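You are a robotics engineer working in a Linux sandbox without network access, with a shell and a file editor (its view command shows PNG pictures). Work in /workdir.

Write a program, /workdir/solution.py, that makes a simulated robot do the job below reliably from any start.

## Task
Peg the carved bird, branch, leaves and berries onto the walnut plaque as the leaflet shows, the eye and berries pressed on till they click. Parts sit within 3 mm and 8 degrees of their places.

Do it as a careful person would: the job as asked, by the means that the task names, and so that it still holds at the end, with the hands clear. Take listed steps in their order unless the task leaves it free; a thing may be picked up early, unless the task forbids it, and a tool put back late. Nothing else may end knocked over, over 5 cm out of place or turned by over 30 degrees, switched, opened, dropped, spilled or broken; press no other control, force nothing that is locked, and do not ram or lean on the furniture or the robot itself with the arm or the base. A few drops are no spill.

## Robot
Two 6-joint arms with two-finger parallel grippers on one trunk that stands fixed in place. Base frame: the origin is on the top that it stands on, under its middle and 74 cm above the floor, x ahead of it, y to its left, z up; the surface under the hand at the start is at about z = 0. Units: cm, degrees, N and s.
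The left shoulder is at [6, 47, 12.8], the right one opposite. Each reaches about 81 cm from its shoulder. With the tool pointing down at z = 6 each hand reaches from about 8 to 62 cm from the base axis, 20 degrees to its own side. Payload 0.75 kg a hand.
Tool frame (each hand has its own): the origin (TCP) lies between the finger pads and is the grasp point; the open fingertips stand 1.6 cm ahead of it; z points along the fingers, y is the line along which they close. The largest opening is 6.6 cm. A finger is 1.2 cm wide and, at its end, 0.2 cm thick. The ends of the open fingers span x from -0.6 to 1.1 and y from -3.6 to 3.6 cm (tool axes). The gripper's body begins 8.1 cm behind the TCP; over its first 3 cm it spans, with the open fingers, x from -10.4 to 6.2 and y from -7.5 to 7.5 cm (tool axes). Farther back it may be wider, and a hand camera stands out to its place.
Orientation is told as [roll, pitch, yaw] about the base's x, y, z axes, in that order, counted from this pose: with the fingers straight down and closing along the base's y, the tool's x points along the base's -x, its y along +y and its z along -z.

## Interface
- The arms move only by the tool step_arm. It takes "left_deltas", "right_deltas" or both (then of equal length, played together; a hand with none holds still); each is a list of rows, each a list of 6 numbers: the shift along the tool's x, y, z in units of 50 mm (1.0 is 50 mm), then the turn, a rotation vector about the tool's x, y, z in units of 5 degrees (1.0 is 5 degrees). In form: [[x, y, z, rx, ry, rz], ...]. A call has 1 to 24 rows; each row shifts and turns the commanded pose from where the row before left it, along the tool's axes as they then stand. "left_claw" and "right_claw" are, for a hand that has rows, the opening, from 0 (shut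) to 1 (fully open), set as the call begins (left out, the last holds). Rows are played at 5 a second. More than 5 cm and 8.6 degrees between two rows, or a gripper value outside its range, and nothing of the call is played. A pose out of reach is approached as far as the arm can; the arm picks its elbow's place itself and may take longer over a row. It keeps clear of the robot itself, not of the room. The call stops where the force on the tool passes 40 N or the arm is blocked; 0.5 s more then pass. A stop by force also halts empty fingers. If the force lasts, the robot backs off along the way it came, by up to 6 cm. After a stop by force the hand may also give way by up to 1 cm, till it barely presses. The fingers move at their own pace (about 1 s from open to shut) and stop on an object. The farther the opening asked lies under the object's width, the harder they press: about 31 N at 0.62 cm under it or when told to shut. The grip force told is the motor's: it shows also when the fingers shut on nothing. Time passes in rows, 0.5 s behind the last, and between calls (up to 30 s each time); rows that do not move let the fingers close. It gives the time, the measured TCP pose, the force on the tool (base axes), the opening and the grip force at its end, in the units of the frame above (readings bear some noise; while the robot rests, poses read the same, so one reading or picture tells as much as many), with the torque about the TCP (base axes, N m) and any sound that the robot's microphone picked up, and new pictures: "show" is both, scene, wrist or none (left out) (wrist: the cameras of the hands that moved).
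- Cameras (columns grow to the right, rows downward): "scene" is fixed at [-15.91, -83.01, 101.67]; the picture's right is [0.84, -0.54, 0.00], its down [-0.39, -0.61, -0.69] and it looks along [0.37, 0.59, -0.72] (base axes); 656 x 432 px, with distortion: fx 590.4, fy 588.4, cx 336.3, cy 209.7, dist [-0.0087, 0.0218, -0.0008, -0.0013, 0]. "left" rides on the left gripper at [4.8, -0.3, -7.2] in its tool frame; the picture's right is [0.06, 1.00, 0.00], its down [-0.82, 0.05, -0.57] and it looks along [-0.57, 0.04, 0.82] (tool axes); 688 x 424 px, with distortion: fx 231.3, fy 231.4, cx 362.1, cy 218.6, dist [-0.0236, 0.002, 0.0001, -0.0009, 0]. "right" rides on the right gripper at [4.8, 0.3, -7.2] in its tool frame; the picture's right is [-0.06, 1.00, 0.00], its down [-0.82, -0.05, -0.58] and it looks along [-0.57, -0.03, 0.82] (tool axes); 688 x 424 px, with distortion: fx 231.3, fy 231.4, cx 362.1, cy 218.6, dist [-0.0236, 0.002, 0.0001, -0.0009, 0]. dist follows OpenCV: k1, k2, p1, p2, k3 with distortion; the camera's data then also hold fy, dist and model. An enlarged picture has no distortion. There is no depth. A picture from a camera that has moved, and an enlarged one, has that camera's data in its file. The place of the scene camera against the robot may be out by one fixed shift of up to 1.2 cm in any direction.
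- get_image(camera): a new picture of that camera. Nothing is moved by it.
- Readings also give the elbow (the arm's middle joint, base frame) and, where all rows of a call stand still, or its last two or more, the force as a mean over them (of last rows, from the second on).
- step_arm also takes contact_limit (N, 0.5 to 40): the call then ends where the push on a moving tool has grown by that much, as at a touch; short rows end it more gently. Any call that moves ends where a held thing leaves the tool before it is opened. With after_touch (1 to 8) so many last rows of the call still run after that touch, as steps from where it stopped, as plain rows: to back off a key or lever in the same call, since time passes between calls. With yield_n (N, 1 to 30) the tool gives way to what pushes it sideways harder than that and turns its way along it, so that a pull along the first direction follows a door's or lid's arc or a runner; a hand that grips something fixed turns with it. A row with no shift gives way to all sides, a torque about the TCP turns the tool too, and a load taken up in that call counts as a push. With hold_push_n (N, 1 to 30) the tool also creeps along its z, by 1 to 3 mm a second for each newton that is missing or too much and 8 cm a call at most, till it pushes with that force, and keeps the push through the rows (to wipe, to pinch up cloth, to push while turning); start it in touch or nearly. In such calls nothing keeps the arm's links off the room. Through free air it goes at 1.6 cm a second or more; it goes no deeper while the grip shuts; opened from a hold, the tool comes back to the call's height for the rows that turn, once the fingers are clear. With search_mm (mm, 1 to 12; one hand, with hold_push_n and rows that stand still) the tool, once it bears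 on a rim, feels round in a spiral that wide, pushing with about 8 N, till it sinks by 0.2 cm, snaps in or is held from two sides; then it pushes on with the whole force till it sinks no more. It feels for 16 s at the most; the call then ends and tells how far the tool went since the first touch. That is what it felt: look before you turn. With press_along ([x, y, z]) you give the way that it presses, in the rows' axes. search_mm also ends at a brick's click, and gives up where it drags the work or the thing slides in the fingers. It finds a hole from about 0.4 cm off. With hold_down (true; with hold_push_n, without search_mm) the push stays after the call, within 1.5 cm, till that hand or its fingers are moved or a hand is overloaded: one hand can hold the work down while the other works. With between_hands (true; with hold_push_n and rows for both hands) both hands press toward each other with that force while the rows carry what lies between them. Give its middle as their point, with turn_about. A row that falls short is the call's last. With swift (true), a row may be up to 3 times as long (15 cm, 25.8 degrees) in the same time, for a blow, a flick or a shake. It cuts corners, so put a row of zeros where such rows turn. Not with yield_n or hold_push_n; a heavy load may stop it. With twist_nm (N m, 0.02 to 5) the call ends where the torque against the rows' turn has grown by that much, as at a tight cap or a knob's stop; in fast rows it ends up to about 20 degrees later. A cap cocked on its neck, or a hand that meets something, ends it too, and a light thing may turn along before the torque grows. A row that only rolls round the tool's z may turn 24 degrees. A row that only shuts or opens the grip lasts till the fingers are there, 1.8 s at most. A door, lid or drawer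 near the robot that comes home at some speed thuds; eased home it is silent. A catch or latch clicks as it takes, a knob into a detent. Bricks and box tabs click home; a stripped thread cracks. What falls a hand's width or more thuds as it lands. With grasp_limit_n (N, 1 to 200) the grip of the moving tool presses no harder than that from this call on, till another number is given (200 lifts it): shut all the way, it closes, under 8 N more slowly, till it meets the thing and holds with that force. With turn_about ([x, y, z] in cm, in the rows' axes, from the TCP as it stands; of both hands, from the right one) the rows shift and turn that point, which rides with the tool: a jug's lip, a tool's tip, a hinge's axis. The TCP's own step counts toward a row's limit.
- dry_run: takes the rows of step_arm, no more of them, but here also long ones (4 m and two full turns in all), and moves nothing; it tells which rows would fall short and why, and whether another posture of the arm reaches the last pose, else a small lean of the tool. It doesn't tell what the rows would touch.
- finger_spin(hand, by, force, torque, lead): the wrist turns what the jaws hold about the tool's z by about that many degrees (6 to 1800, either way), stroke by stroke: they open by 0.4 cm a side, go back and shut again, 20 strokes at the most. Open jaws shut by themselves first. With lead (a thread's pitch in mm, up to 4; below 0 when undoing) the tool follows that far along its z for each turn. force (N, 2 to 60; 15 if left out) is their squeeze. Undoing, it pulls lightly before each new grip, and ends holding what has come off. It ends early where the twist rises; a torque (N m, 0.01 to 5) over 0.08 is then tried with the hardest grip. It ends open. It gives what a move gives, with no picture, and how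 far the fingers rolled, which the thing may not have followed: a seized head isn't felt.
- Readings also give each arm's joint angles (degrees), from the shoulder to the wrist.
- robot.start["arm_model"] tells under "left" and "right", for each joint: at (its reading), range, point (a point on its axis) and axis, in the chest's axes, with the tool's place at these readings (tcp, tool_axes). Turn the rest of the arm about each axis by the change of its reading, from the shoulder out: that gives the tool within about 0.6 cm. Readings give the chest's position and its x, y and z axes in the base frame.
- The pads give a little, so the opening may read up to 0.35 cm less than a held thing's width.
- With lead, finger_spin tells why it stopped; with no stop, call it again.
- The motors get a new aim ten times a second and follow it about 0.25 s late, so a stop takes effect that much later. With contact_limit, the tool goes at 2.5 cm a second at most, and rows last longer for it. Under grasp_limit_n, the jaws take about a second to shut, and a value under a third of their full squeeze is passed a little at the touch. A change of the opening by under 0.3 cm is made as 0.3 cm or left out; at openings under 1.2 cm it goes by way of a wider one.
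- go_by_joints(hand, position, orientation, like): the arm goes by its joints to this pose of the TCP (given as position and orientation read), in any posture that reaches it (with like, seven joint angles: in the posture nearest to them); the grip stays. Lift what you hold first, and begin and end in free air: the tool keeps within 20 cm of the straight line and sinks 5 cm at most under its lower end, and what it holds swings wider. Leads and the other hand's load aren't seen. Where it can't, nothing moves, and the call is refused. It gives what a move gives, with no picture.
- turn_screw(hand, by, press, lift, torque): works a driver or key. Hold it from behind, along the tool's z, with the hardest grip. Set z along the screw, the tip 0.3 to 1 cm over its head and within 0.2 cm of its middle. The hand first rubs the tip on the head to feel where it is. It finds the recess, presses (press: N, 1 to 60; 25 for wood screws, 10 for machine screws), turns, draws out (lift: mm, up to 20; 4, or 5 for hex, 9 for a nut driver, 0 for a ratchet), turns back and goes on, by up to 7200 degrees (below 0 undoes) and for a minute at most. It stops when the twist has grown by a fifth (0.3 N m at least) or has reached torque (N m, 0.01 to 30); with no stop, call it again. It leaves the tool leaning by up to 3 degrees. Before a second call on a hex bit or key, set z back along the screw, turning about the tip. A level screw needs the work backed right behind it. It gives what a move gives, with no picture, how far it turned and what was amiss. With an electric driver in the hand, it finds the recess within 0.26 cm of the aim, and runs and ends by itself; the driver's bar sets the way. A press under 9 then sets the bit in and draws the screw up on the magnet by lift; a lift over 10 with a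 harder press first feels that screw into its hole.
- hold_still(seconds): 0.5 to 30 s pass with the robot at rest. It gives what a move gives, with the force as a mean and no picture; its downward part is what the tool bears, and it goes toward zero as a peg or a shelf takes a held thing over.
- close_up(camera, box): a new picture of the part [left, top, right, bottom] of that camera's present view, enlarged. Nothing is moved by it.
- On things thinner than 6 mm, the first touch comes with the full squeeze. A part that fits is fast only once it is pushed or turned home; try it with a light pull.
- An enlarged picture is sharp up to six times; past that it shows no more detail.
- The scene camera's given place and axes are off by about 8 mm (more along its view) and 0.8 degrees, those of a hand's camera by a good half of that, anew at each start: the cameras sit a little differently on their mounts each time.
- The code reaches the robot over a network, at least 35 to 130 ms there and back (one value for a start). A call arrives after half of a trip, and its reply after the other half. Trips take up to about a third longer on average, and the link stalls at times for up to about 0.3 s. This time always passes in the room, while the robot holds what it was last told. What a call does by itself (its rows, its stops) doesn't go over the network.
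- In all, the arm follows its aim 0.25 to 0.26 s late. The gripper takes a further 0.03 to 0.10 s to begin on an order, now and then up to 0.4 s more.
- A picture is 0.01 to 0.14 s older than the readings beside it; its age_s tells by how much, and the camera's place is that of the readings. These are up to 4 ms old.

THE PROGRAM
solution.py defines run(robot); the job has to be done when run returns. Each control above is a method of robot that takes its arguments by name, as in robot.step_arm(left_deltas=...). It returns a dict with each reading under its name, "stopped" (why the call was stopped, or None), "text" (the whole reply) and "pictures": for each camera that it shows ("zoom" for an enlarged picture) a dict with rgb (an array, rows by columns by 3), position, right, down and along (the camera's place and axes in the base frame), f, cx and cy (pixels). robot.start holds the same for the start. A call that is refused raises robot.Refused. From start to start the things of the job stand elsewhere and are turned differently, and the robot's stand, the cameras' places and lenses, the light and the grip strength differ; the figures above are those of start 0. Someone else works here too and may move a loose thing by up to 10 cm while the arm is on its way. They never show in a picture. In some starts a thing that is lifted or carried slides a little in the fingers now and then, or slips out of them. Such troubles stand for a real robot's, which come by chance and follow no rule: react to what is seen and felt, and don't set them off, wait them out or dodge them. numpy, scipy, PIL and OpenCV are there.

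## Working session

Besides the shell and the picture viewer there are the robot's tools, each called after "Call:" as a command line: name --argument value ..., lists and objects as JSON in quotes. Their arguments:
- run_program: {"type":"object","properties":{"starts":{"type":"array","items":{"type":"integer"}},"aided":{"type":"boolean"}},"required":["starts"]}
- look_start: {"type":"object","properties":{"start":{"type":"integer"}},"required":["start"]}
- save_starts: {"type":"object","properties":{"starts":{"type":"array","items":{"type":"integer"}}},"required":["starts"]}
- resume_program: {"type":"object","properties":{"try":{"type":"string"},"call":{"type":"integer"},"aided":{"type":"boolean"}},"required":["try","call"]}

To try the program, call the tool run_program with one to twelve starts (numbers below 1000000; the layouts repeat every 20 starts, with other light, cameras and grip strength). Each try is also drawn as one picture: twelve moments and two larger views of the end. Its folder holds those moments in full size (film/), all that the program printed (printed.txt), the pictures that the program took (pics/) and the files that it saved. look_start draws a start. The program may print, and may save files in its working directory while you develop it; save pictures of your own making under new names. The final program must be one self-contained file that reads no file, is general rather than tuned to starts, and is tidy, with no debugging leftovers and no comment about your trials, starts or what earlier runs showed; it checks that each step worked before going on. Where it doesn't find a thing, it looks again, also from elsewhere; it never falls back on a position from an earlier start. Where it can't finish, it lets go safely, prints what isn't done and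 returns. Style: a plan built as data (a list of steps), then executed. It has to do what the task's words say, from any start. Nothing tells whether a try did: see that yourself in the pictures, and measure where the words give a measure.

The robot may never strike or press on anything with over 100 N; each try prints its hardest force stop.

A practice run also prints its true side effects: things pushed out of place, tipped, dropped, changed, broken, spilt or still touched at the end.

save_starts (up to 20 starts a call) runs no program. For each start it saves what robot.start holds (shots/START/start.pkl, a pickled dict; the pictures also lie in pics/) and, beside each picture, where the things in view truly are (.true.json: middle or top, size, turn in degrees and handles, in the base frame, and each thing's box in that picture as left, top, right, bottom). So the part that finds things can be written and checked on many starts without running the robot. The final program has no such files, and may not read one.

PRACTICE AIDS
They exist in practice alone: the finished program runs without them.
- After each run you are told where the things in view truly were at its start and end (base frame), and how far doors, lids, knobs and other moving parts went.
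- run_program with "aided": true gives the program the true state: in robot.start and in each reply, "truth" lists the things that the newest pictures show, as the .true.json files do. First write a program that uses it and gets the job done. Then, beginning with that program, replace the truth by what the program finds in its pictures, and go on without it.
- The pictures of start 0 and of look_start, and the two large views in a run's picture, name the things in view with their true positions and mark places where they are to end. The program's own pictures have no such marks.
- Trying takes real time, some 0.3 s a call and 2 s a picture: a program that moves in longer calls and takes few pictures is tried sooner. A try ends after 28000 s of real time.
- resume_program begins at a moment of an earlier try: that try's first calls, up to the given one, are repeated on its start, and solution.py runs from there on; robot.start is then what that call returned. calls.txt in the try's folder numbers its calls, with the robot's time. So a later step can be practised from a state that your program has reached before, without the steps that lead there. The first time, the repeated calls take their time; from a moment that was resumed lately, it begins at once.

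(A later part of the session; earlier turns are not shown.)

```bash
cd /workdir; cat > summ.py <<'E'
import json,pickle
for s in range(3,20):
    t=json.load(open(f'shots/{s}/pics/000_scene.true.json'))['things']
    d=pickle.load(open(f'shots/{s}/start.pkl','rb'))
    print('== start',s,d['left_position'],d['right_position'],d['arm_model']['left']['point'][1], d['pictures']['scene']['position'], d['pictures']['left']['f'])
    out=[]
    for x in t:
        n=x['name'].split()[-1]
        if 'size' not in x: out.append(str(x)); continue
        if n in('board','leaflet','plaque') and x['centre'][1]==0 and x['yaw']==-90 and x['centre'][0] in (32.7,36.2,63.5): continue
        out.append(f"{n} {x['centre'][0]},{x['centre'][1]},{x['centre'][2]} y{x['yaw']:.0f}"+(f" T{x['tilt']}" if x['tilt'] else ''))
    print('   ',' | '.join(out))
E
python3 summ.py
```

```text
== start 3 [31.75, 15.67, 22.74] [36.41, -20.59, 22.77] [6.0, 47.0, 0.0] [ -7.83 -42.02  77.65] 231.3
    branch 47.3,-1.5,2.0 y-110 | body 16.0,19.7,1.8 y101 T8 | tail 20.7,31.5,2.0 y124 | wing 47.9,26.5,1.9 y162 | leaf 17.5,-8.1,0.8 y64 | leaf 16.6,-20.9,0.8 y-66 T180 | leaf 26.1,-17.2,2.0 y-85 | leaf 17.2,-26.8,0.8 y-169 | leaf 38.8,-20.3,2.0 y43 | bead 51.1,13.7,1.7 y39 | berry 43.5,-15.4,2.0 y-32 | berry 37.5,-26.0,2.0 y-139 | berry 38.5,-30.2,2.0 y-113 | {'name': 'duster', 'centre': [28.5, -44.2, 1.9], 'corners': [[21.3, -48.0, 1.4], [36.7, -49.9, 1.2], [38.8, -45.2, 0.3], [21.7, -36.1, 1.3]], 'top_z': 6.0, 'own_corners': [[37.2, -44.5, 0.1], [25.9, -50.6, 0.1], [28.7, -39.4, 0.1], [34.9, -42.9, 3.6]], 'lies_open': 0.17, 'box': [449, 379, 563, 433]}
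== start 4 [32.13, 14.93, 22.73] [31.83, -15.52, 22.69] [6.0, 47.0, 0.0] [-26.17 -54.41  43.72] 231.3
    branch 47.4,1.0,2.0 y-98 | body 16.1,16.6,1.2 y140 | tail 20.7,29.3,2.0 y-72 | wing 48.2,25.0,1.9 y45 | leaf 21.9,-16.5,2.0 y-169 | leaf 18.8,-7.7,1.5 y13 T19 | leaf 29.2,-20.9,2.0 y154 | leaf 22.9,-30.5,2.0 y-59 | leaf 46.5,-12.5,2.0 y-31 | bead 42.0,17.4,1.7 y-170 | berry 35.7,-21.1,2.0 y-1 | berry 41.6,-28.6,2.0 y-157 | berry 33.2,-27.3,2.0 y-58 | {'name': 'duster', 'centre': [28.5, -44.2, 1.9], 'corners': [[21.3, -48.0, 1.4], [36.7, -49.9, 1.2], [38.8, -45.2, 0.3], [21.8, -36.1, 1.3]], 'top_z': 6.0, 'own_corners': [[37.2, -44.5, 0.1], [25.9, -50.6, 0.1], [28.7, -39.4, 0.1], [34.9, -42.9, 3.6]], 'lies_open': 0.17, 'box': [605, 352, 674, 434]}
== start 5 [36.58, 20.18, 22.65] [26.23, -12.39, 28.53] [6.0, 47.0, 0.0] [ 12.7  -22.5   98.45] 231.3
    branch 49.1,-0.3,2.0 y88 | body 18.7,19.3,1.9 y-9 T18 | tail 28.1,27.1,2.0 y126 | wing 41.4,32.1,1.9 y-92 | leaf 25.0,-29.0,2.0 y-71 | leaf 31.0,-17.4,2.0 y-56 | leaf 18.6,-6.7,0.8 y-96 | leaf 16.6,-30.6,0.8 y-64 T180 | leaf 37.8,-15.7,2.0 y175 | bead 43.3,15.8,1.7 y81 | berry 50.2,-16.8,2.0 y-52 | berry 36.5,-27.1,2.0 y16 | berry 33.1,-32.9,2.0 y-79
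== start 6 [33.08, 12.81, 25.2] [27.93, -7.85, 26.1] [6.0, 47.0, 0.0] [  9.56 -73.79  51.78] 231.3
    branch 47.5,3.2,2.0 y-104 | body 26.3,19.8,2.4 y165 | tail 31.4,31.2,2.0 y177 | wing 45.3,25.6,1.9 y-168 | leaf 16.1,-32.4,0.8 y177 | leaf 28.9,-31.4,2.0 y-98 | leaf 18.7,-16.4,1.5 y-15 T19 | leaf 17.3,-26.8,0.8 y-99 | leaf 48.9,-6.2,2.0 y-155 | bead 37.5,21.3,1.7 y175 | berry 47.0,-11.4,2.0 y-103 | berry 48.3,-23.4,2.0 y-117 | berry 39.4,-25.1,2.0 y54
== start 7 [33.49, 11.66, 22.63] [32.51, -14.08, 25.08] [6.0, 47.0, 0.0] [  5.41 -18.69 100.32] 231.3
    branch 48.1,3.6,2.0 y-120 | body 15.7,3.5,1.7 y-149 T10 | tail 25.8,33.6,2.0 y4 | wing 37.6,25.7,1.9 y8 | leaf 15.0,-28.8,0.8 y132 | leaf 23.0,-29.7,2.0 y-121 | leaf 28.8,-22.1,2.0 y-27 | leaf 20.9,-17.1,2.0 y132 | leaf 37.7,-20.5,2.0 y-85 | bead 50.7,17.3,1.7 y-13 | berry 48.1,-15.7,2.0 y151 | berry 56.6,-27.2,0.8 y-68 T90 | berry 50.3,-34.9,2.0 y-172
== start 8 [32.4, 14.43, 22.68] [33.33, -11.74, 22.61] [6.0, 47.0, 0.0] [ -5.78 -98.3   87.92] 231.3
    branch 48.9,-3.4,2.0 y-82 | body 22.2,22.8,2.4 y-17 | tail 30.1,37.0,1.7 y-20 T18 | wing 42.1,35.3,1.9 y-152 | leaf 15.4,-28.8,0.8 y-64 | leaf 25.4,-32.2,2.0 y13 | leaf 22.9,-18.0,2.0 y-155 | leaf 34.4,-17.0,2.0 y-85 | bead 44.8,19.6,1.7 y-90 | berry 42.7,-19.8,2.0 y-135 | berry 54.1,-32.0,0.8 y-91 T88 | berry 32.8,-26.3,2.0 y155 | leaflet 63.6,-5.8,13.3 y-90 | {'name': 'duster', 'centre': [28.5, -44.2, 1.9], 'corners': [[21.3, -48.0, 1.4], [36.7, -49.9, 1.2], [38.8, -45.2, 0.3], [21.8, -36.1, 1.2]], 'top_z': 6.0, 'own_corners': [[37.2, -44.5, 0.1], [25.9, -50.6, 0.1], [28.7, -39.4, 0.1], [34.9, -42.8, 3.6]], 'lies_open': 0.17, 'box': [343, 324, 459, 405]}
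== start 9 [33.45, 11.74, 25.48] [30.92, -17.37, 29.14] [6.0, 47.0, 0.0] [ 4.88 17.41 98.81] 231.3
    branch 47.4,1.1,2.0 y-98 | body 27.3,21.3,2.4 y-107 | tail 17.7,31.6,0.8 y27 T180 | wing 49.4,22.3,1.9 y-61 | leaf 18.0,-4.8,1.4 y33 T40 | leaf 15.4,-15.7,0.8 y-125 | leaf 24.9,-30.4,2.0 y-84 | leaf 24.7,-17.4,2.0 y-130 | leaf 39.7,-17.7,2.0 y-117 | bead 37.4,16.7,1.7 y13 | berry 45.6,-11.2,2.0 y-138 | berry 42.1,-34.9,2.0 y-116 | berry 50.5,-29.3,2.0 y-30 | leaflet 64.1,0.9,13.3 y-91
== start 10 [32.41, 14.37, 22.7] [31.44, -16.42, 26.98] [6.0, 47.0, 0.0] [  1.71  12.95 101.12] 231.3
    branch 47.8,1.9,2.0 y76 | body 30.2,21.3,2.4 y-84 | tail 20.5,26.2,2.0 y-156 | wing 46.0,29.8,1.9 y2 | leaf 30.2,-21.0,2.0 y139 | leaf 20.5,-16.9,2.0 y123 | leaf 18.5,-10.3,0.8 y130 | leaf 18.7,-24.0,0.8 y-66 | leaf 42.0,-19.5,2.0 y-30 | bead 48.5,-7.2,1.7 y41 | berry 46.8,-19.0,2.0 y-94 | berry 49.3,-30.7,2.0 y169 | berry 37.6,-33.4,2.0 y-136 | leaflet 64.1,-2.2,13.3 y-91
== start 11 [34.09, 9.77, 25.53] [31.28, -16.73, 29.33] [6.0, 47.0, 0.0] [ -70.78 -106.37  100.27] 231.3
    branch 47.6,18.6,2.0 y78 | body 15.6,8.2,1.2 y99 | tail 23.7,29.3,2.0 y-46 | wing 47.6,29.9,1.9 y-54 | leaf 18.3,-7.8,0.8 y-84 | leaf 30.3,-30.1,2.0 y-11 | leaf 16.6,-31.2,0.8 y-154 | leaf 18.5,-19.8,0.8 y-67 | leaf 32.5,-19.2,2.0 y-85 | bead 50.6,1.3,1.7 y-67 | berry 49.6,-18.9,2.0 y177 | berry 43.5,-35.8,2.0 y79 | berry 39.8,-24.6,2.0 y-37 | leaflet 63.6,1.7,13.3 y-90
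== start 12 [33.67, 11.1, 26.48] [30.57, -17.93, 28.72] [6.0, 47.0, 0.0] [ -1.93  17.86 102.19] 231.3
    branch 49.1,-19.2,2.0 y-85 | body 28.0,21.4,2.4 y-171 | tail 30.7,31.8,2.0 y-15 | wing 47.7,35.1,1.9 y-13 | leaf 18.8,-9.3,0.8 y-85 | leaf 24.7,-29.5,2.0 y-98 | leaf 15.8,-24.2,0.8 y50 T180 | leaf 23.7,-17.3,2.0 y-121 | leaf 32.8,-20.8,2.0 y28 | bead 38.1,19.0,1.7 y167 | berry 47.0,-6.6,2.0 y-108 | berry 45.6,-33.1,2.0 y-56 | berry 33.0,-26.8,2.0 y85 | leaflet 63.9,-0.1,13.3 y-89
== start 13 [34.45, 8.27, 22.61] [35.77, -21.74, 22.81] [6.0, 47.0, 0.0] [ -8.56 -10.22 100.53] 231.3
    branch 34.6,-20.3,2.0 y-32 | body 15.7,7.2,1.2 y-116 | tail 21.1,30.5,2.0 y90 | wing 44.0,25.9,1.9 y77 | leaf 21.5,-20.2,2.0 y38 | leaf 16.4,-35.1,0.8 y-75 | leaf 21.2,-29.1,2.0 y-106 | leaf 31.2,-29.5,2.0 y-70 | leaf 48.4,-14.0,2.0 y95 | bead 46.5,21.6,1.7 y30 | berry 49.5,-8.5,2.0 y8 | berry 35.9,-28.7,2.0 y-40 | berry 47.4,-37.0,0.8 y0 T90 | {'name': 'duster', 'centre': [28.5, -44.2, 1.9], 'corners': [[21.3, -48.0, 1.4], [36.7, -49.9, 1.2], [38.8, -45.2, 0.3], [21.8, -36.1, 1.3]], 'top_z': 6.0, 'own_corners': [[37.2, -44.5, 0.1], [25.9, -50.6, 0.1], [28.7, -39.4, 0.1], [34.9, -42.9, 3.6]], 'lies_open': 0.17, 'box': [487, 206, 562, 290]}
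== start 14 [31.7, 15.91, 27.81] [31.68, -15.96, 27.35] [6.0, 47.0, 0.0] [ 10.26 -86.53  37.74] 231.3
    branch 48.0,4.9,2.0 y101 | body 16.1,6.6,1.2 y-166 | tail 25.2,32.7,2.0 y-82 | wing 43.3,28.3,1.9 y-54 | leaf 29.5,-20.6,2.0 y-114 | leaf 19.1,-32.1,1.4 y-62 T29 | leaf 17.3,-20.3,0.8 y4 | leaf 17.0,-13.0,0.8 y83 T180 | leaf 48.6,-12.8,2.0 y-102 | bead 46.8,20.3,1.7 y-7 | berry 37.2,-18.0,2.0 y-102 | berry 37.6,-25.4,2.0 y-21 | berry 53.2,-29.5,0.8 y119 | {'name': 'duster', 'centre': [28.5, -44.2, 1.9], 'corners': [[21.3, -48.0, 1.4], [36.7, -49.9, 1.2], [38.8, -45.1, 0.3], [21.8, -36.1, 1.2]], 'top_z': 6.0, 'own_corners': [[37.2, -44.5, 0.1], [25.9, -50.6, 0.1], [28.7, -39.4, 0.1], [35.0, -42.8, 3.6]], 'lies_open': 0.17, 'box': [345, 381, 541, 434]}
== start 15 [33.71, 10.98, 22.65] [31.82, -15.62, 26.84] [6.0, 47.0, 0.0] [ 12.36 -82.11  48.43] 231.3
    branch 47.4,1.0,2.0 y-98 | body 30.2,21.3,2.4 y-84 | tail 26.4,37.0,1.6 y-169 T23 | wing 43.1,26.6,1.9 y101 | leaf 31.7,-28.9,2.0 y69 | leaf 22.7,-31.3,2.0 y-10 | leaf 16.4,-26.8,0.8 y129 | leaf 16.6,-33.5,0.8 y112 | leaf 46.6,-22.0,2.0 y10 | bead 44.8,16.8,1.7 y155 | berry 47.3,-9.7,2.0 y-50 | berry 50.7,-30.0,2.0 y-11 | berry 40.8,-33.7,2.0 y167
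== start 16 [36.34, 20.78, 22.72] [31.85, -15.61, 22.78] [6.0, 47.0, 0.0] [  4.51 -13.38 102.5 ] 231.3
    branch 47.4,1.0,2.0 y-98 | body 15.9,14.0,1.8 y-127 T7 | tail 24.9,29.8,2.0 y-179 | wing 43.4,34.1,1.9 y47 | leaf 25.9,-28.2,2.0 y-174 | leaf 17.2,-32.6,0.8 y-91 | leaf 17.4,-8.8,1.1 y130 T90 | leaf 18.4,-21.4,1.2 y90 T90 | leaf 38.2,-17.4,2.0 y87 | bead 45.7,17.3,1.7 y-13 | berry 46.8,-20.1,2.0 y-49 | berry 42.2,-34.6,2.0 y-80 | {'name': 'duster', 'centre': [28.5, -44.2, 1.9], 'corners': [[21.3, -48.0, 1.4], [36.7, -49.9, 1.2], [38.8, -45.2, 0.3], [21.7, -36.1, 1.3]], 'top_z': 6.0, 'own_corners': [[37.2, -44.5, 0.1], [25.9, -50.6, 0.1], [28.7, -39.4, 0.1], [34.9, -42.9, 3.6]], 'lies_open': 0.17, 'box': [470, 285, 556, 356]} | leaflet 63.9,-1.4,13.3 y-89
== start 17 [33.1, 12.62, 22.67] [29.75, -19.37, 29.51] [6.0, 47.0, 0.0] [  9.1   27.83 105.93] 231.3
    branch 49.9,0.3,2.0 y92 | body 25.3,22.5,2.4 y86 | tail 29.1,35.3,2.0 y175 | wing 44.7,26.2,1.9 y-75 | leaf 31.5,-17.3,2.0 y-72 | leaf 19.3,-33.0,1.6 y9 T23 | leaf 15.6,-16.6,0.8 y65 | leaf 17.3,-23.1,0.8 y-72 T180 | leaf 37.7,-20.5,2.0 y-85 | bead 49.8,-9.6,1.7 y66 | berry 42.1,-16.4,2.0 y146 | berry 41.7,-27.8,2.0 y19 | berry 49.7,-33.7,2.0 y42 | leaflet 63.7,1.4,13.3 y-89
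== start 18 [33.21, 12.38, 22.63] [33.64, -10.9, 24.78] [6.0, 47.0, 0.0] [ 12.63 -70.58  66.45] 231.3
    branch 47.4,2.5,2.0 y-75 | body 24.6,18.7,2.4 y-85 | tail 24.9,37.5,1.5 y105 T19 | wing 41.5,25.7,1.9 y-125 | leaf 18.2,-5.9,0.8 y-86 | leaf 30.2,-16.9,2.0 y52 | leaf 15.8,-15.2,0.8 y-97 T180 | leaf 31.2,-29.5,2.0 y-70 | leaf 50.1,-15.3,2.0 y67 | bead 50.0,16.7,1.7 y13 | berry 45.4,-10.5,2.0 y-50 | berry 51.0,-28.0,2.0 y134 | berry 48.5,-22.4,2.0 y60 | leaflet 63.8,1.6,13.3 y-90
== start 19 [36.19, 21.02, 22.79] [34.11, -9.44, 22.65] [6.0, 47.0, 0.0] [ -28.98 -104.66  136.79] 231.3
    branch 49.2,0.1,2.0 y80 | body 26.4,19.2,2.4 y91 | tail 19.2,33.1,1.6 y101 T23 | wing 42.3,30.0,1.9 y-77 | leaf 27.9,-21.3,2.0 y-26 | leaf 18.0,-6.0,0.8 y141 | leaf 31.2,-29.5,2.0 y-70 | leaf 38.1,-18.2,2.0 y143 | bead 44.7,12.9,1.7 y-155 | berry 45.0,-15.5,2.0 y71 | berry 51.9,-34.3,2.0 y-167 | berry 37.7,-26.9,2.0 y87 | leaflet 64.0,-0.2,13.3 y-91 | {'name': 'duster', 'centre': [28.5, -44.2, 1.9], 'corners': [[21.3, -48.0, 1.4], [36.7, -49.9, 1.2], [38.8, -45.1, 0.3], [21.8, -36.1, 1.3]], 'top_z': 6.0, 'own_corners': [[37.2, -44.5, 0.1], [25.9, -50.6, 0.1], [28.7, -39.4, 0.1], [35.0, -42.8, 3.6]], 'lies_open': 0.17, 'box': [374, 307, 452, 363]}
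```

View /workdir/pics/scenes0.png

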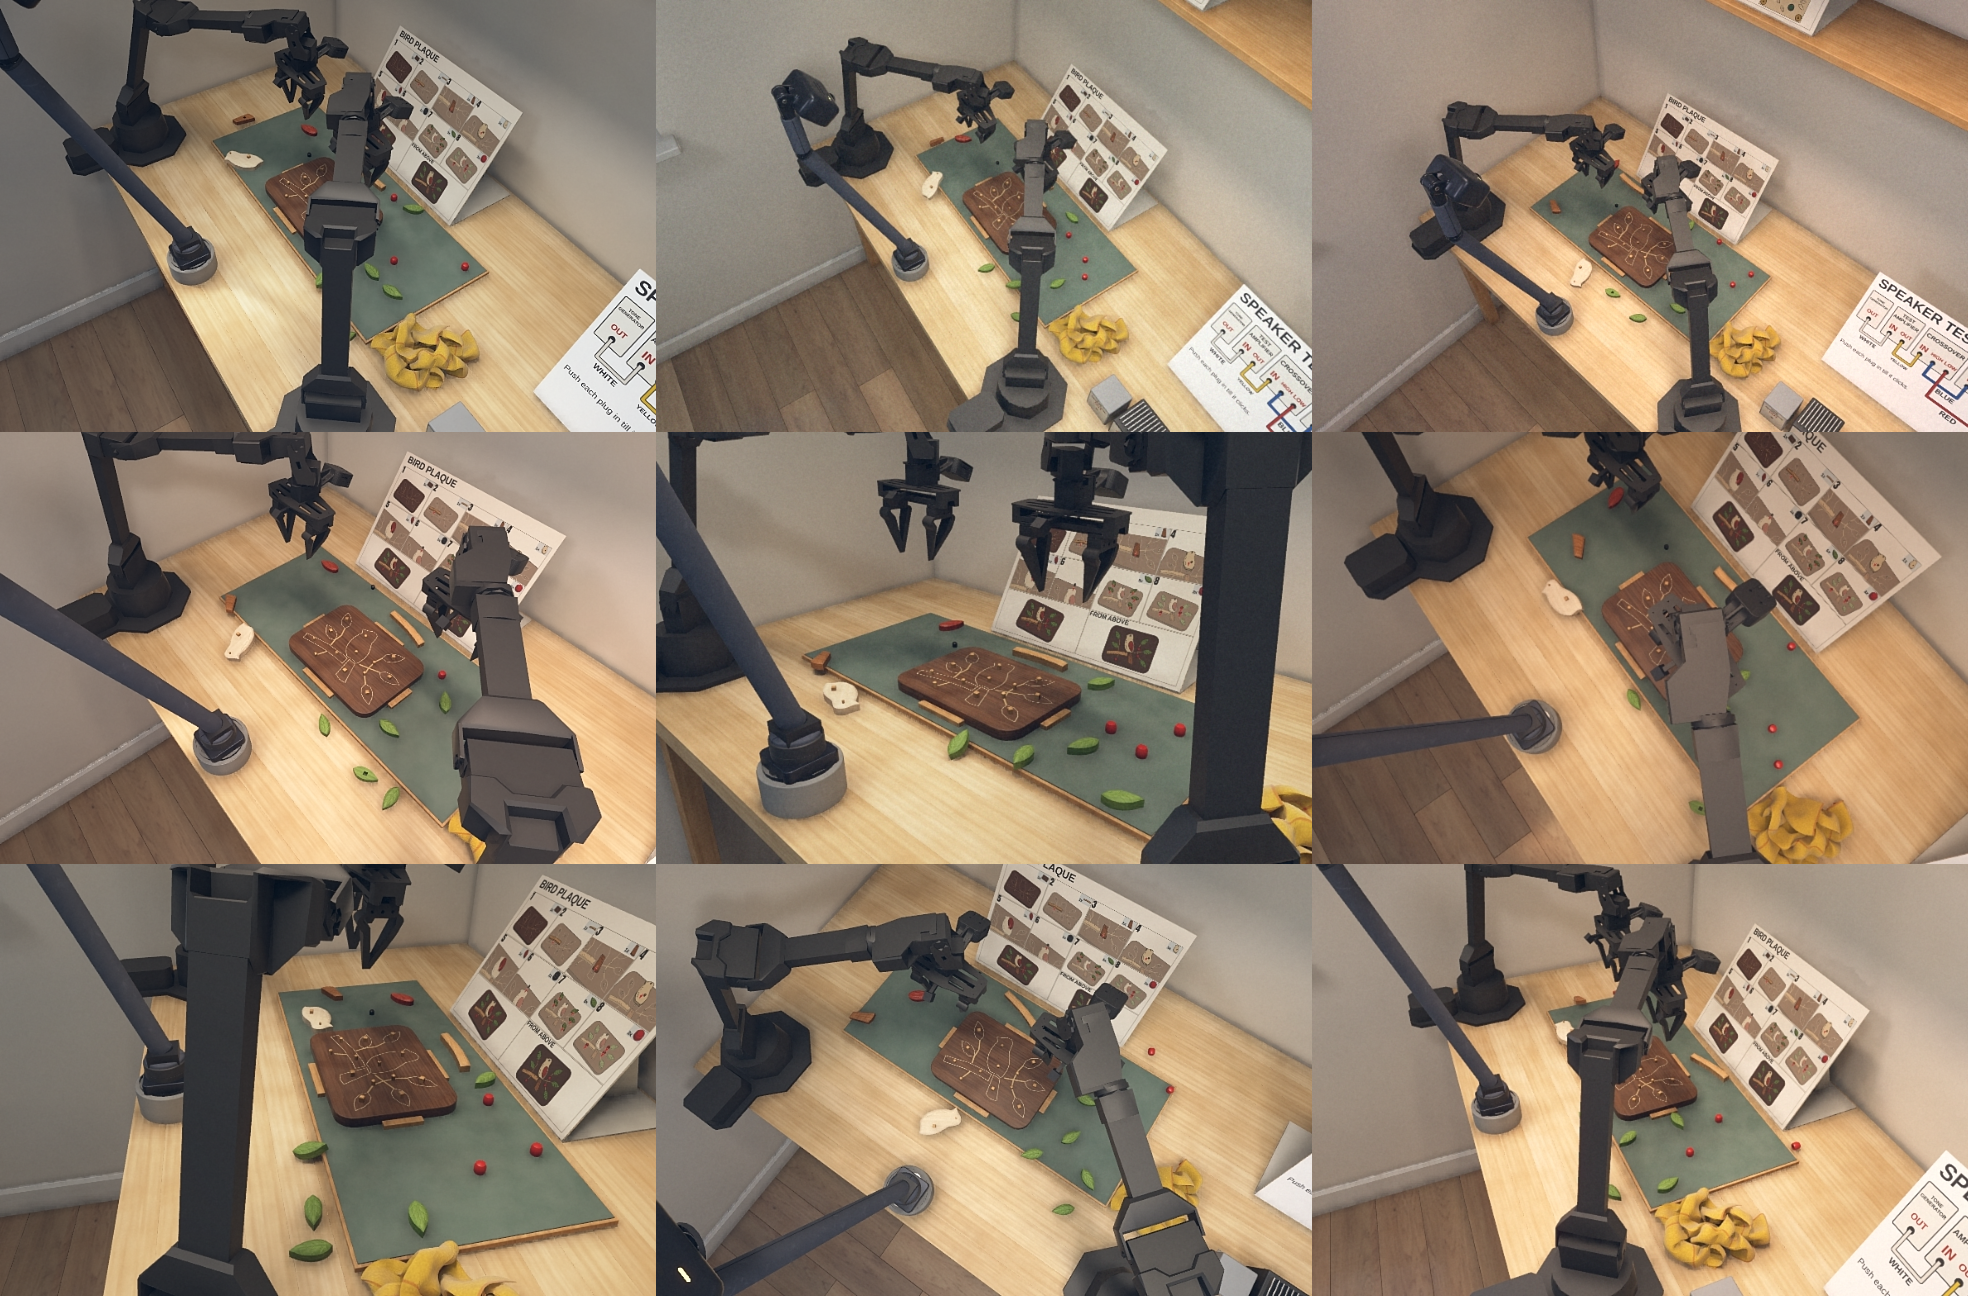

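```bash
cd /workdir; cat > solution.py <<'E'
import numpy as np
def run(robot):
    r=robot.close_up(camera='scene',box=[320,60,560,280])
    print(r['text'])
    print({k:(v if k!='rgb' else v.shape) for k,v in r['pictures']['zoom'].items()})
    r=robot.close_up(camera='scene',box=[230,200,440,320])
    r=robot.close_up(camera='left',box=[100,0,400,200])
    print({k:(v if k!='rgb' else v.shape) for k,v in r['pictures']['zoom'].items()})
    r=robot.close_up(camera='left',box=[100,0,200,60])
    print({k:(v if k!='rgb' else v.shape) for k,v in r['pictures']['zoom'].items()})
    r=robot.close_up(camera='left',box=[0,0,688,424])
    print({k:(v if k!='rgb' else v.shape) for k,v in r['pictures']['zoom'].items()})
    r=robot.step_arm(left_deltas=[[0,0,0,0,0,0]]*2,left_claw=0)
    print(r)
    print(dir(robot))
E
```

```text
(no output)
```

Call:
run_program --starts '[4]' --aided true

```text
start 4: the program ran to its end; ended at 2 s after 6 calls; force stops 0; side effects: none; picture: runs/002_start4/film.png
truly, at the start (base frame, cm): carved branch middle [47.4, 1.0, 2.0], turned -98.0 degrees; carved bird body middle [16.1, 16.6, 1.2], turned 140.0 degrees; carved tail middle [20.7, 29.3, 2.0], turned -72.0 degrees; carved wing middle [48.2, 25.0, 1.9], turned 45.0 degrees; carved leaf middle [21.9, -16.5, 2.0], turned -169.0 degrees; carved leaf middle [18.8, -7.7, 1.5], turned 13.0 degrees; carved leaf middle [29.2, -20.9, 2.0], turned 154.0 degrees; carved leaf middle [22.9, -30.5, 2.0], turned -59.0 degrees; carved leaf middle [46.5, -12.5, 2.0], turned -31.0 degrees; eye bead middle [42.0, 17.4, 1.7], turned -170.0 degrees; wooden berry middle [35.7, -21.1, 2.0], turned -1.0 degrees; wooden berry middle [41.6, -28.6, 2.0], turned -157.0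 degrees; wooden berry middle [33.2, -27.3, 2.0], turned -58.0 degrees; walnut plaque middle [32.7, 0.0, 2.6], turned -90.0 degrees; bird plaque project board middle [36.2, 0.0, 1.0], turned -90.0 degrees; duster middle [28.5, -44.2, 1.9], its own corners [[37.2, -44.5, 0.1], [25.9, -50.6, 0.1], [28.7, -39.4, 0.1], [34.9, -42.9, 3.6]], 17% lying open
truly, at the end (base frame, cm): carved branch middle [47.4, 1.0, 2.0], turned -98.0 degrees; carved bird body middle [16.1, 16.6, 1.2], turned 140.0 degrees; carved tail middle [20.7, 29.3, 2.0], turned -72.0 degrees; carved wing middle [48.2, 25.0, 1.9], turned 45.0 degrees; carved leaf middle [21.9, -16.5, 2.0], turned -169.0 degrees; carved leaf middle [18.8, -7.7, 1.5], turned 13.0 degrees; carved leaf middle [29.2, -20.9, 2.0], turned 154.0 degrees; carved leaf middle [22.9, -30.5, 2.0], turned -59.0 degrees; carved leaf middle [46.5, -12.5, 2.0], turned -31.0 degrees; eye bead middle [42.0, 17.4, 1.7], turned -170.0 degrees; wooden berry middle [35.7, -21.1, 2.0], turned -1.0 degrees; wooden berry middle [41.6, -28.6, 2.0], turned -157.0 degrees; wooden berry middle [33.2, -27.3, 2.0], turned -58.0 degrees; walnut plaque middle [32.7, 0.0, 2.6], turned -90.0 degrees; bird plaque project board middle [36.2, 0.0, 1.0], turned -90.0 degrees; duster middle [28.5, -44.2, 1.9], its own corners [[37.2, -44.5, 0.1], [25.9, -50.6, 0.1], [28.7, -39.4, 0.1], [34.9, -42.9, 3.6]], 17% lying open
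 2.3]}, {'name': 'carved tail', 'centre': [20.7, 29.3, 2.0], 'size': [3.9, 5.0, 1.5], 'yaw': -72.0, 'tilt': 0, 'foot_top_z': [1.2, 2.7]}, {'name': 'carved wing', 'centre': [48.2, 25.0, 1.9], 'size': [3.3, 5.2, 1.4], 'yaw': 45.0, 'tilt': 0, 'foot_top_z': [1.2, 2.6]}, {'name': 'carved leaf', 'centre': [21.9, -16.5, 2.0], 'size': [4.9, 2.3, 1.5], 'yaw': -169.0, 'tilt': 0, 'foot_top_z': [1.2, 2.7]}, {'name': 'carved leaf', 'centre': [18.8, -7.7, 1.5], 'size': [4.9, 2.3, 1.5], 'yaw': 13.0, 'tilt': 19, 'foot_top_z': [-0.1, 3.1]}, {'name': 'carved leaf', 'centre': [29.2, -20.9, 2.0], 'size': [4.9, 2.3, 1.5], 'yaw': 154.0, 'tilt': 0, 'foot_top_z': [1.2, 2.7]}, {'name': 'carved leaf', 'centre': [22.9, -30.5, 2.0], 'size': [4.9, 2.3, 1.5], 'yaw': -59.0, 'tilt': 0, 'foot_top_z': [1.2, 2.7]}, {'name': 'carved leaf', 'centre': [46.5, -12.5, 2.0], 'size': [4.9, 2.3, 1.5], 'yaw': -31.0, 'tilt': 0, 'foot_top_z': [1.2, 2.7]}, {'name': 'eye bead', 'centre': [42.0, 17.4, 1.7], 'size': [1.0, 1.0, 1.0], 'yaw': -170.0, 'tilt': 0, 'foot_top_z': [1.2, 2.2]}, {'name': 'wooden berry', 'centre': [35.7, -21.1, 2.0], 'size': [1.6, 1.6, 1.6], 'yaw': -1.0, 'tilt': 0, 'foot_top_z': [1.2, 2.8]}, {'name': 'wooden berry', 'centre': [41.6, -28.6, 2.0], 'size': [1.6, 1.6, 1.6], 'yaw': -157.0, 'tilt': 0, 'foot_top_z': [1.2, 2.8]}, {'name': 'wooden berry', 'centre': [33.2, -27.3, 2.0], 'size': [1.6, 1.6, 1.6], 'yaw': -58.0, 'tilt': 0, 'foot_top_z': [1.2, 2.8]}, {'name': 'walnut plaque', 'centre': [32.7, 0.0, 2.6], 'size': [26.0, 19.0, 2.7], 'yaw': -90.0, 'tilt': 0, 'foot_top_z': [1.2, 3.9]}, {'name': 'bird plaque project board', 'centre': [36.2, 0.0, 1.0], 'size': [72.0, 32.0, 2.0], 'yaw': -90.0, 'tilt': 0, 'foot_top_z': [0.0, 2.0]}, {'name': 'duster', 'centre': [28.5, -44.2, 1.9], 'corners': [[21.3, -48.0, 1.4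], [36.7, -49.9, 1.2], [38.8, -45.2, 0.3], [21.8, -36.1, 1.3]], 'top_z': 6.0, 'own_corners': [[37.2, -44.5, 0.1], [25.9, -50.6, 0.1], [28.7, -39.4, 0.1], [34.9, -42.9, 3.6]], 'lies_open': 0.17}], 'pictures': {}}
['Refused', '__class__', '__copy__', '__deepcopy__', '__delattr__', '__dict__', '__dir__', '__doc__', '__eq__', '__firstlineno__', '__format__', '__ge__', '__getattr__', '__getattribute__', '__getstate__', '__gt__', '__hash__', '__init__', '__init_subclass__', '__le__', '__lt__', '__module__', '__ne__', '__new__', '__reduce__', '__reduce_ex__', '__repr__', '__setattr__', '__sizeof__', '__static_attributes__', '__str__', '__subclasshook__', '__weakref__', '_answer', '_n', 'start']
```

```bash
cd /workdir; ls -R runs/002_start4 | head -50; cut -c1-1500 runs/002_start4/printed.txt | head -30; cat runs/002_start4/calls.txt
```

```text
runs/002_start4:
calls.txt
film
film.png
pics
printed.txt
solution.py

runs/002_start4/film:
00_0s.png
01_0s.png
02_0s.png
03_0s.png
04_0s.png
05_0s.png
06_2s.png
07_2s.png
08_2s.png
09_2s.png
10_2s.png
11_2s.png

runs/002_start4/pics:
000_left.json
000_left.png
000_right.json
000_right.png
000_scene.json
000_scene.png
001_zoom.json
001_zoom.png
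002_zoom.json
002_zoom.png
003_zoom.json
003_zoom.png
004_zoom.json
004_zoom.png
005_zoom.json
005_zoom.png
1.98 times; it has an f, cx and cy of its own
{'position': array([-26.17, -54.41,  43.72]), 'right': array([ 0.6685, -0.7437,  0.    ]), 'down': array([-0.2799, -0.2516, -0.9265]), 'along': array([ 0.689 ,  0.6194, -0.3764]), 'f': 1112.7, 'cx': 122.1, 'cy': 297.3, 'age_s': 0.122, 'rgb': (437, 656, 3)}
{'position': array([27.39, 14.61, 29.9 ]), 'right': array([-0.0594,  0.9981,  0.0103]), 'down': array([0.8202, 0.0429, 0.5704]), 'along': array([ 0.569 ,  0.0424, -0.8213]), 'f': 463.6, 'cx': 578.8, 'cy': 457.6, 'age_s': 0.123, 'rgb': (420, 688, 3)}
{'position': array([27.39, 14.61, 29.9 ]), 'right': array([-0.0594,  0.9981,  0.0103]), 'down': array([0.8202, 0.0429, 0.5704]), 'along': array([ 0.5689,  0.0424, -0.8213]), 'f': 1462.9, 'cx': 1730.7, 'cy': 1444.1, 'age_s': 0.107, 'rgb': (420, 688, 3)}
{'position': array([27.39, 14.61, 29.9 ]), 'right': array([-0.0594,  0.9981,  0.0103]), 'down': array([0.8202, 0.0429, 0.5704]), 'along': array([ 0.5689,  0.0424, -0.8213]), 'f': 216.2, 'cx': 359.3, 'cy': 217.0, 'age_s': 0.124, 'rgb': (420, 688, 3)}
{'stopped': None, 'text': "time_s: 2.0\nleft_position: [32.11, 14.95, 22.75]\nleft_orientation: [0.6, 0.4, -0.1]\nleft_contact_force: [-4.1, 6.1, -4.9]\nleft_mean force: [-4.97, 6.26, -5.51]\nleft_torque: [-0.31, -0.21, -0.02]\nleft_gripper_width: 0.0\nleft_finger_force: 26.1\nleft_joint angles: [50.8, 11.1, 0.0, 75.8, 0.0, 93.8, 50.7]\nleft_elbow: [13.3, 38.0, 41.09]\nright_position: [31.8, -15.54, 22.72]\nright_orientation: [-0.7, 0.5, 0.1]\nright_contact_force: [-4.0, -5.5, -5.1]\nright_mean force: [-4.25, -5.45, -4.84]\nright_torque: [0.26, -0.1, 0.05]\nright_gripper_width: 6.59\nright_finger_force: 0.0\nright_joint angles: [50.7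, 9.9, 0.0, 77.5, 0.0, 93.5, 50.5]\nright_elbow: [13.0, -38.51, 41.31]\nleft joints allow a turn about the tool's z of: [220.0, -120.0]\nchest position: [0.01, -0.01, 12.8]\nchest axes: [[1.0, 0.0, 0.0], [0.0, 1.0, 0.0], [0.0, 0.0, 1.0]]", 'time_s': 2.0, 'left_position': [32.11, 14.95, 22.75], 'left_orientation': [0.6, 0.4, -0.1], 'left_contact_force': [-4.1, 6.1, -4.9], 'left_mean force': [-4.97, 6.26, -5.51], 'left_torque': [-0.31, -0.21, -0.02], 'left_gripper_width': 0.0, 'left_finger_force': 26.1, 'left_joint angles': [50.8, 11.1, 0.0, 75.8, 0.0, 93.8, 50.7], 'left_elbow': [13.3, 38.0, 41.09], 'right_position': [31.8, -15.54, 22.72], 'right_orientation': [-0.7, 0.5, 0.1], 'right_contact_force': [-4.0, -5.5, -5.1], 'right_mean force': [-4.25, -5.45, -4.84], 'right_torque': [0.26, -0.1, 0.05], 'right_gripper_width': 6.59, 'right_finger_force': 0
['Refused', '__class__', '__copy__', '__deepcopy__', '__delattr__', '__dict__', '__dir__', '__doc__', '__eq__', '__firstlineno__', '__format__', '__ge__', '__getattr__', '__getattribute__', '__getstate__', '__gt__', '__hash__', '__init__', '__init_subclass__', '__le__', '__lt__', '__module__', '__ne__', '__new__', '__reduce__', '__reduce_ex__', '__repr__', '__setattr__', '__sizeof__', '__static_attributes__', '__str__', '__subclasshook__', '__weakref__', '_answer', '_n', 'start']
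1 0.1 s close_up
2 0.1 s close_up
3 0.2 s close_up
4 0.2 s close_up
5 0.3 s close_up
6 2.0 s step_arm
```

View /workdir/runs/002_start4/pics/002_zoom.png

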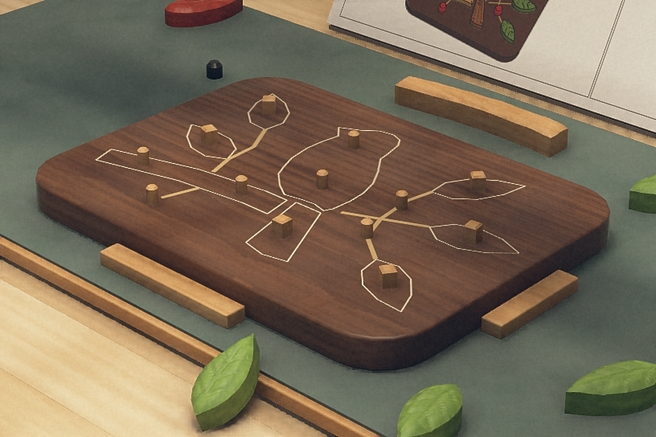

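View /workdir/runs/002_start4/pics/003_zoom.png

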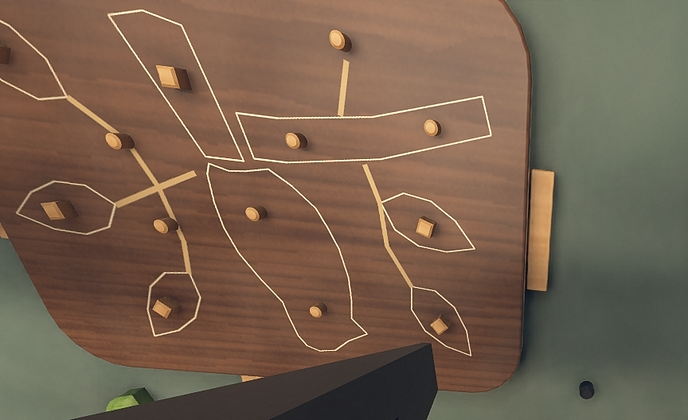

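```bash
cd /workdir; cat > solution.py <<'E'
import numpy as np
def run(robot):
    for box in ([440,0,656,290],[460,10,560,110],[540,40,656,130],[450,80,560,170],[540,120,656,210],[450,140,580,270]):
        robot.close_up(camera='scene',box=box)
E
```

```text
(no output)
```

Call:
run_program --starts '[6]'

```text
start 6: the program ran to its end; ended at 0 s after 6 calls; force stops 0; side effects: none; picture: runs/003_start6/film.png
truly, at the start (base frame, cm): carved branch middle [47.5, 3.2, 2.0], turned -104.0 degrees; carved bird body middle [26.3, 19.8, 2.4], turned 165.0 degrees; carved tail middle [31.4, 31.2, 2.0], turned 177.0 degrees; carved wing middle [45.3, 25.6, 1.9], turned -168.0 degrees; carved leaf middle [16.1, -32.4, 0.8], turned 177.0 degrees; carved leaf middle [28.9, -31.4, 2.0], turned -98.0 degrees; carved leaf middle [18.7, -16.4, 1.5], turned -15.0 degrees; carved leaf middle [17.3, -26.8, 0.8], turned -99.0 degrees; carved leaf middle [48.9, -6.2, 2.0], turned -155.0 degrees; eye bead middle [37.5, 21.3, 1.7], turned 175.0 degrees; wooden berry middle [47.0, -11.4, 2.0], turned -103.0 degrees; wooden berry middle [48.3, -23.4, 2.0], turned -117.0 degrees; wooden berry middle [39.4, -25.1, 2.0], turned 54.0 degrees; walnut plaque middle [32.7, 0.0, 2.6], turned -90.0 degrees; bird plaque project board middle [36.2, 0.0, 1.0], turned -90.0 degrees; leaflet middle [63.5, 0.0, 13.3], turned -90.0 degrees
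truly, at the end (base frame, cm): carved branch middle [47.5, 3.2, 2.0], turned -104.0 degrees; carved bird body middle [26.3, 19.8, 2.4], turned 165.0 degrees; carved tail middle [31.4, 31.2, 2.0], turned 177.0 degrees; carved wing middle [45.3, 25.6, 1.9], turned -168.0 degrees; carved leaf middle [16.1, -32.4, 0.8], turned 177.0 degrees; carved leaf middle [28.9, -31.4, 2.0], turned -98.0 degrees; carved leaf middle [18.7, -16.4, 1.5], turned -15.0 degrees; carved leaf middle [17.3, -26.8, 0.8], turned -99.0 degrees; carved leaf middle [48.9, -6.2, 2.0], turned -155.0 degrees; eye bead middle [37.5, 21.3, 1.7], turned 175.0 degrees; wooden berry middle [47.0, -11.4, 2.0], turned -103.0 degrees; wooden berry middle [48.3, -23.4, 2.0], turned -117.0 degrees; wooden berry middle [39.4, -25.1, 2.0], turned 54.0 degrees; walnut plaque middle [32.7, 0.0, 2.6], turned -90.0 degrees; bird plaque project board middle [36.2, 0.0, 1.0], turned -90.0 degrees; leaflet middle [63.5, 0.0, 13.3], turned -90.0 degrees
```

```bash
cd /workdir; cat > mont.py <<'E'
import sys,cv2,numpy as np
# mont.py out cols width files...
out,cols,w=sys.argv[1],int(sys.argv[2]),int(sys.argv[3])
ims=[]
for f in sys.argv[4:]:
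    i=cv2.imread(f); i=cv2.resize(i,(w,int(i.shape[0]*w/i.shape[1])),interpolation=cv2.INTER_AREA)
    cv2.putText(i,f.split('/')[-1][:-4],(3,14),0,0.5,(0,255,255),1); ims.append(i)
h=max(i.shape[0] for i in ims)
ims=[np.pad(i,((0,h-i.shape[0]),(0,0),(0,0))) for i in ims]
while len(ims)%cols: ims.append(ims[0]*0)
cv2.imwrite(out,np.vstack([np.hstack(ims[r:r+cols]) for r in range(0,len(ims),cols)]))
E
python3 mont.py pics/m.png 3 656 runs/003_start6/pics/00[1-6]_zoom.png
```

```text
(no output)
```

View /workdir/pics/m.png

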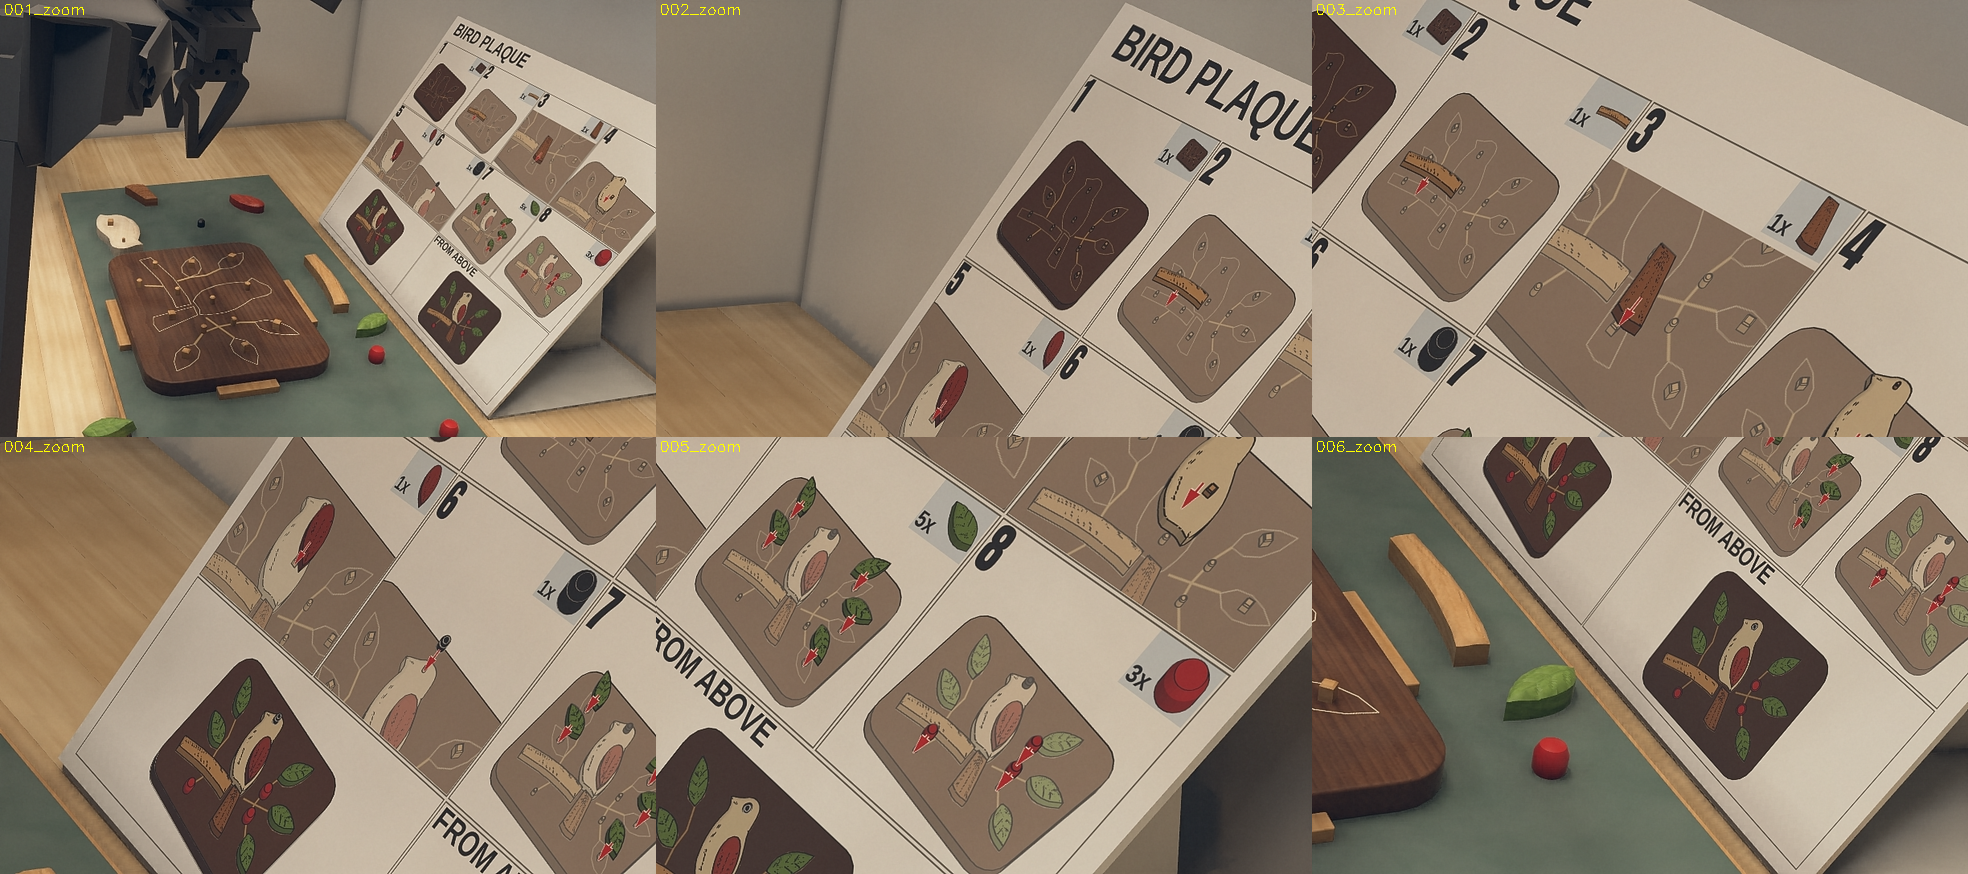

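```bash
cd /workdir; cat > solution.py <<'E'
import numpy as np, pickle
from scipy.spatial.transform import Rotation as Rot
def run(robot):
    log=[]
    def st(rows,tag,**k):
        r=robot.step_arm(left_deltas=rows,**k)
        log.append((tag,rows,{a:b for a,b in r.items() if a!='pictures'}))
        print(tag,r['time_s'],r['left_position'],r['left_orientation'],r['left_joint angles'],r['left_contact_force'],r['stopped'])
        return r
    s=robot.start
    print(s['left_position'],s['left_orientation'],s['left_joint angles'])
    st([[0,0,0,0,0,0]],'zero')
    st([[0,-0.4,0.7,0,0,0]]*4,'down')
    st([[0,0,0,0,0,0]],'zero')
    st([[0,0,0,0,0,0]]*5,'zero')
    for ax,name in enumerate('xyz'):
        for sg,n in ((1,7),(-1,12),(1,5)):
            for i in range(n):
                row=[0.]*6; row[ax]=sg*0.04
                st([row],f'{name}{sg*2}mm')
    for ax,name in enumerate('xyz'):
        for sg,n in ((1,4),(-1,8),(1,4)):
            for i in range(n):
                row=[0.]*6; row[3+ax]=sg*0.2
                st([row],f'r{name}{sg}deg')
    pickle.dump(log,open('log.pkl','wb'))
E
```

```text
(no output)
```

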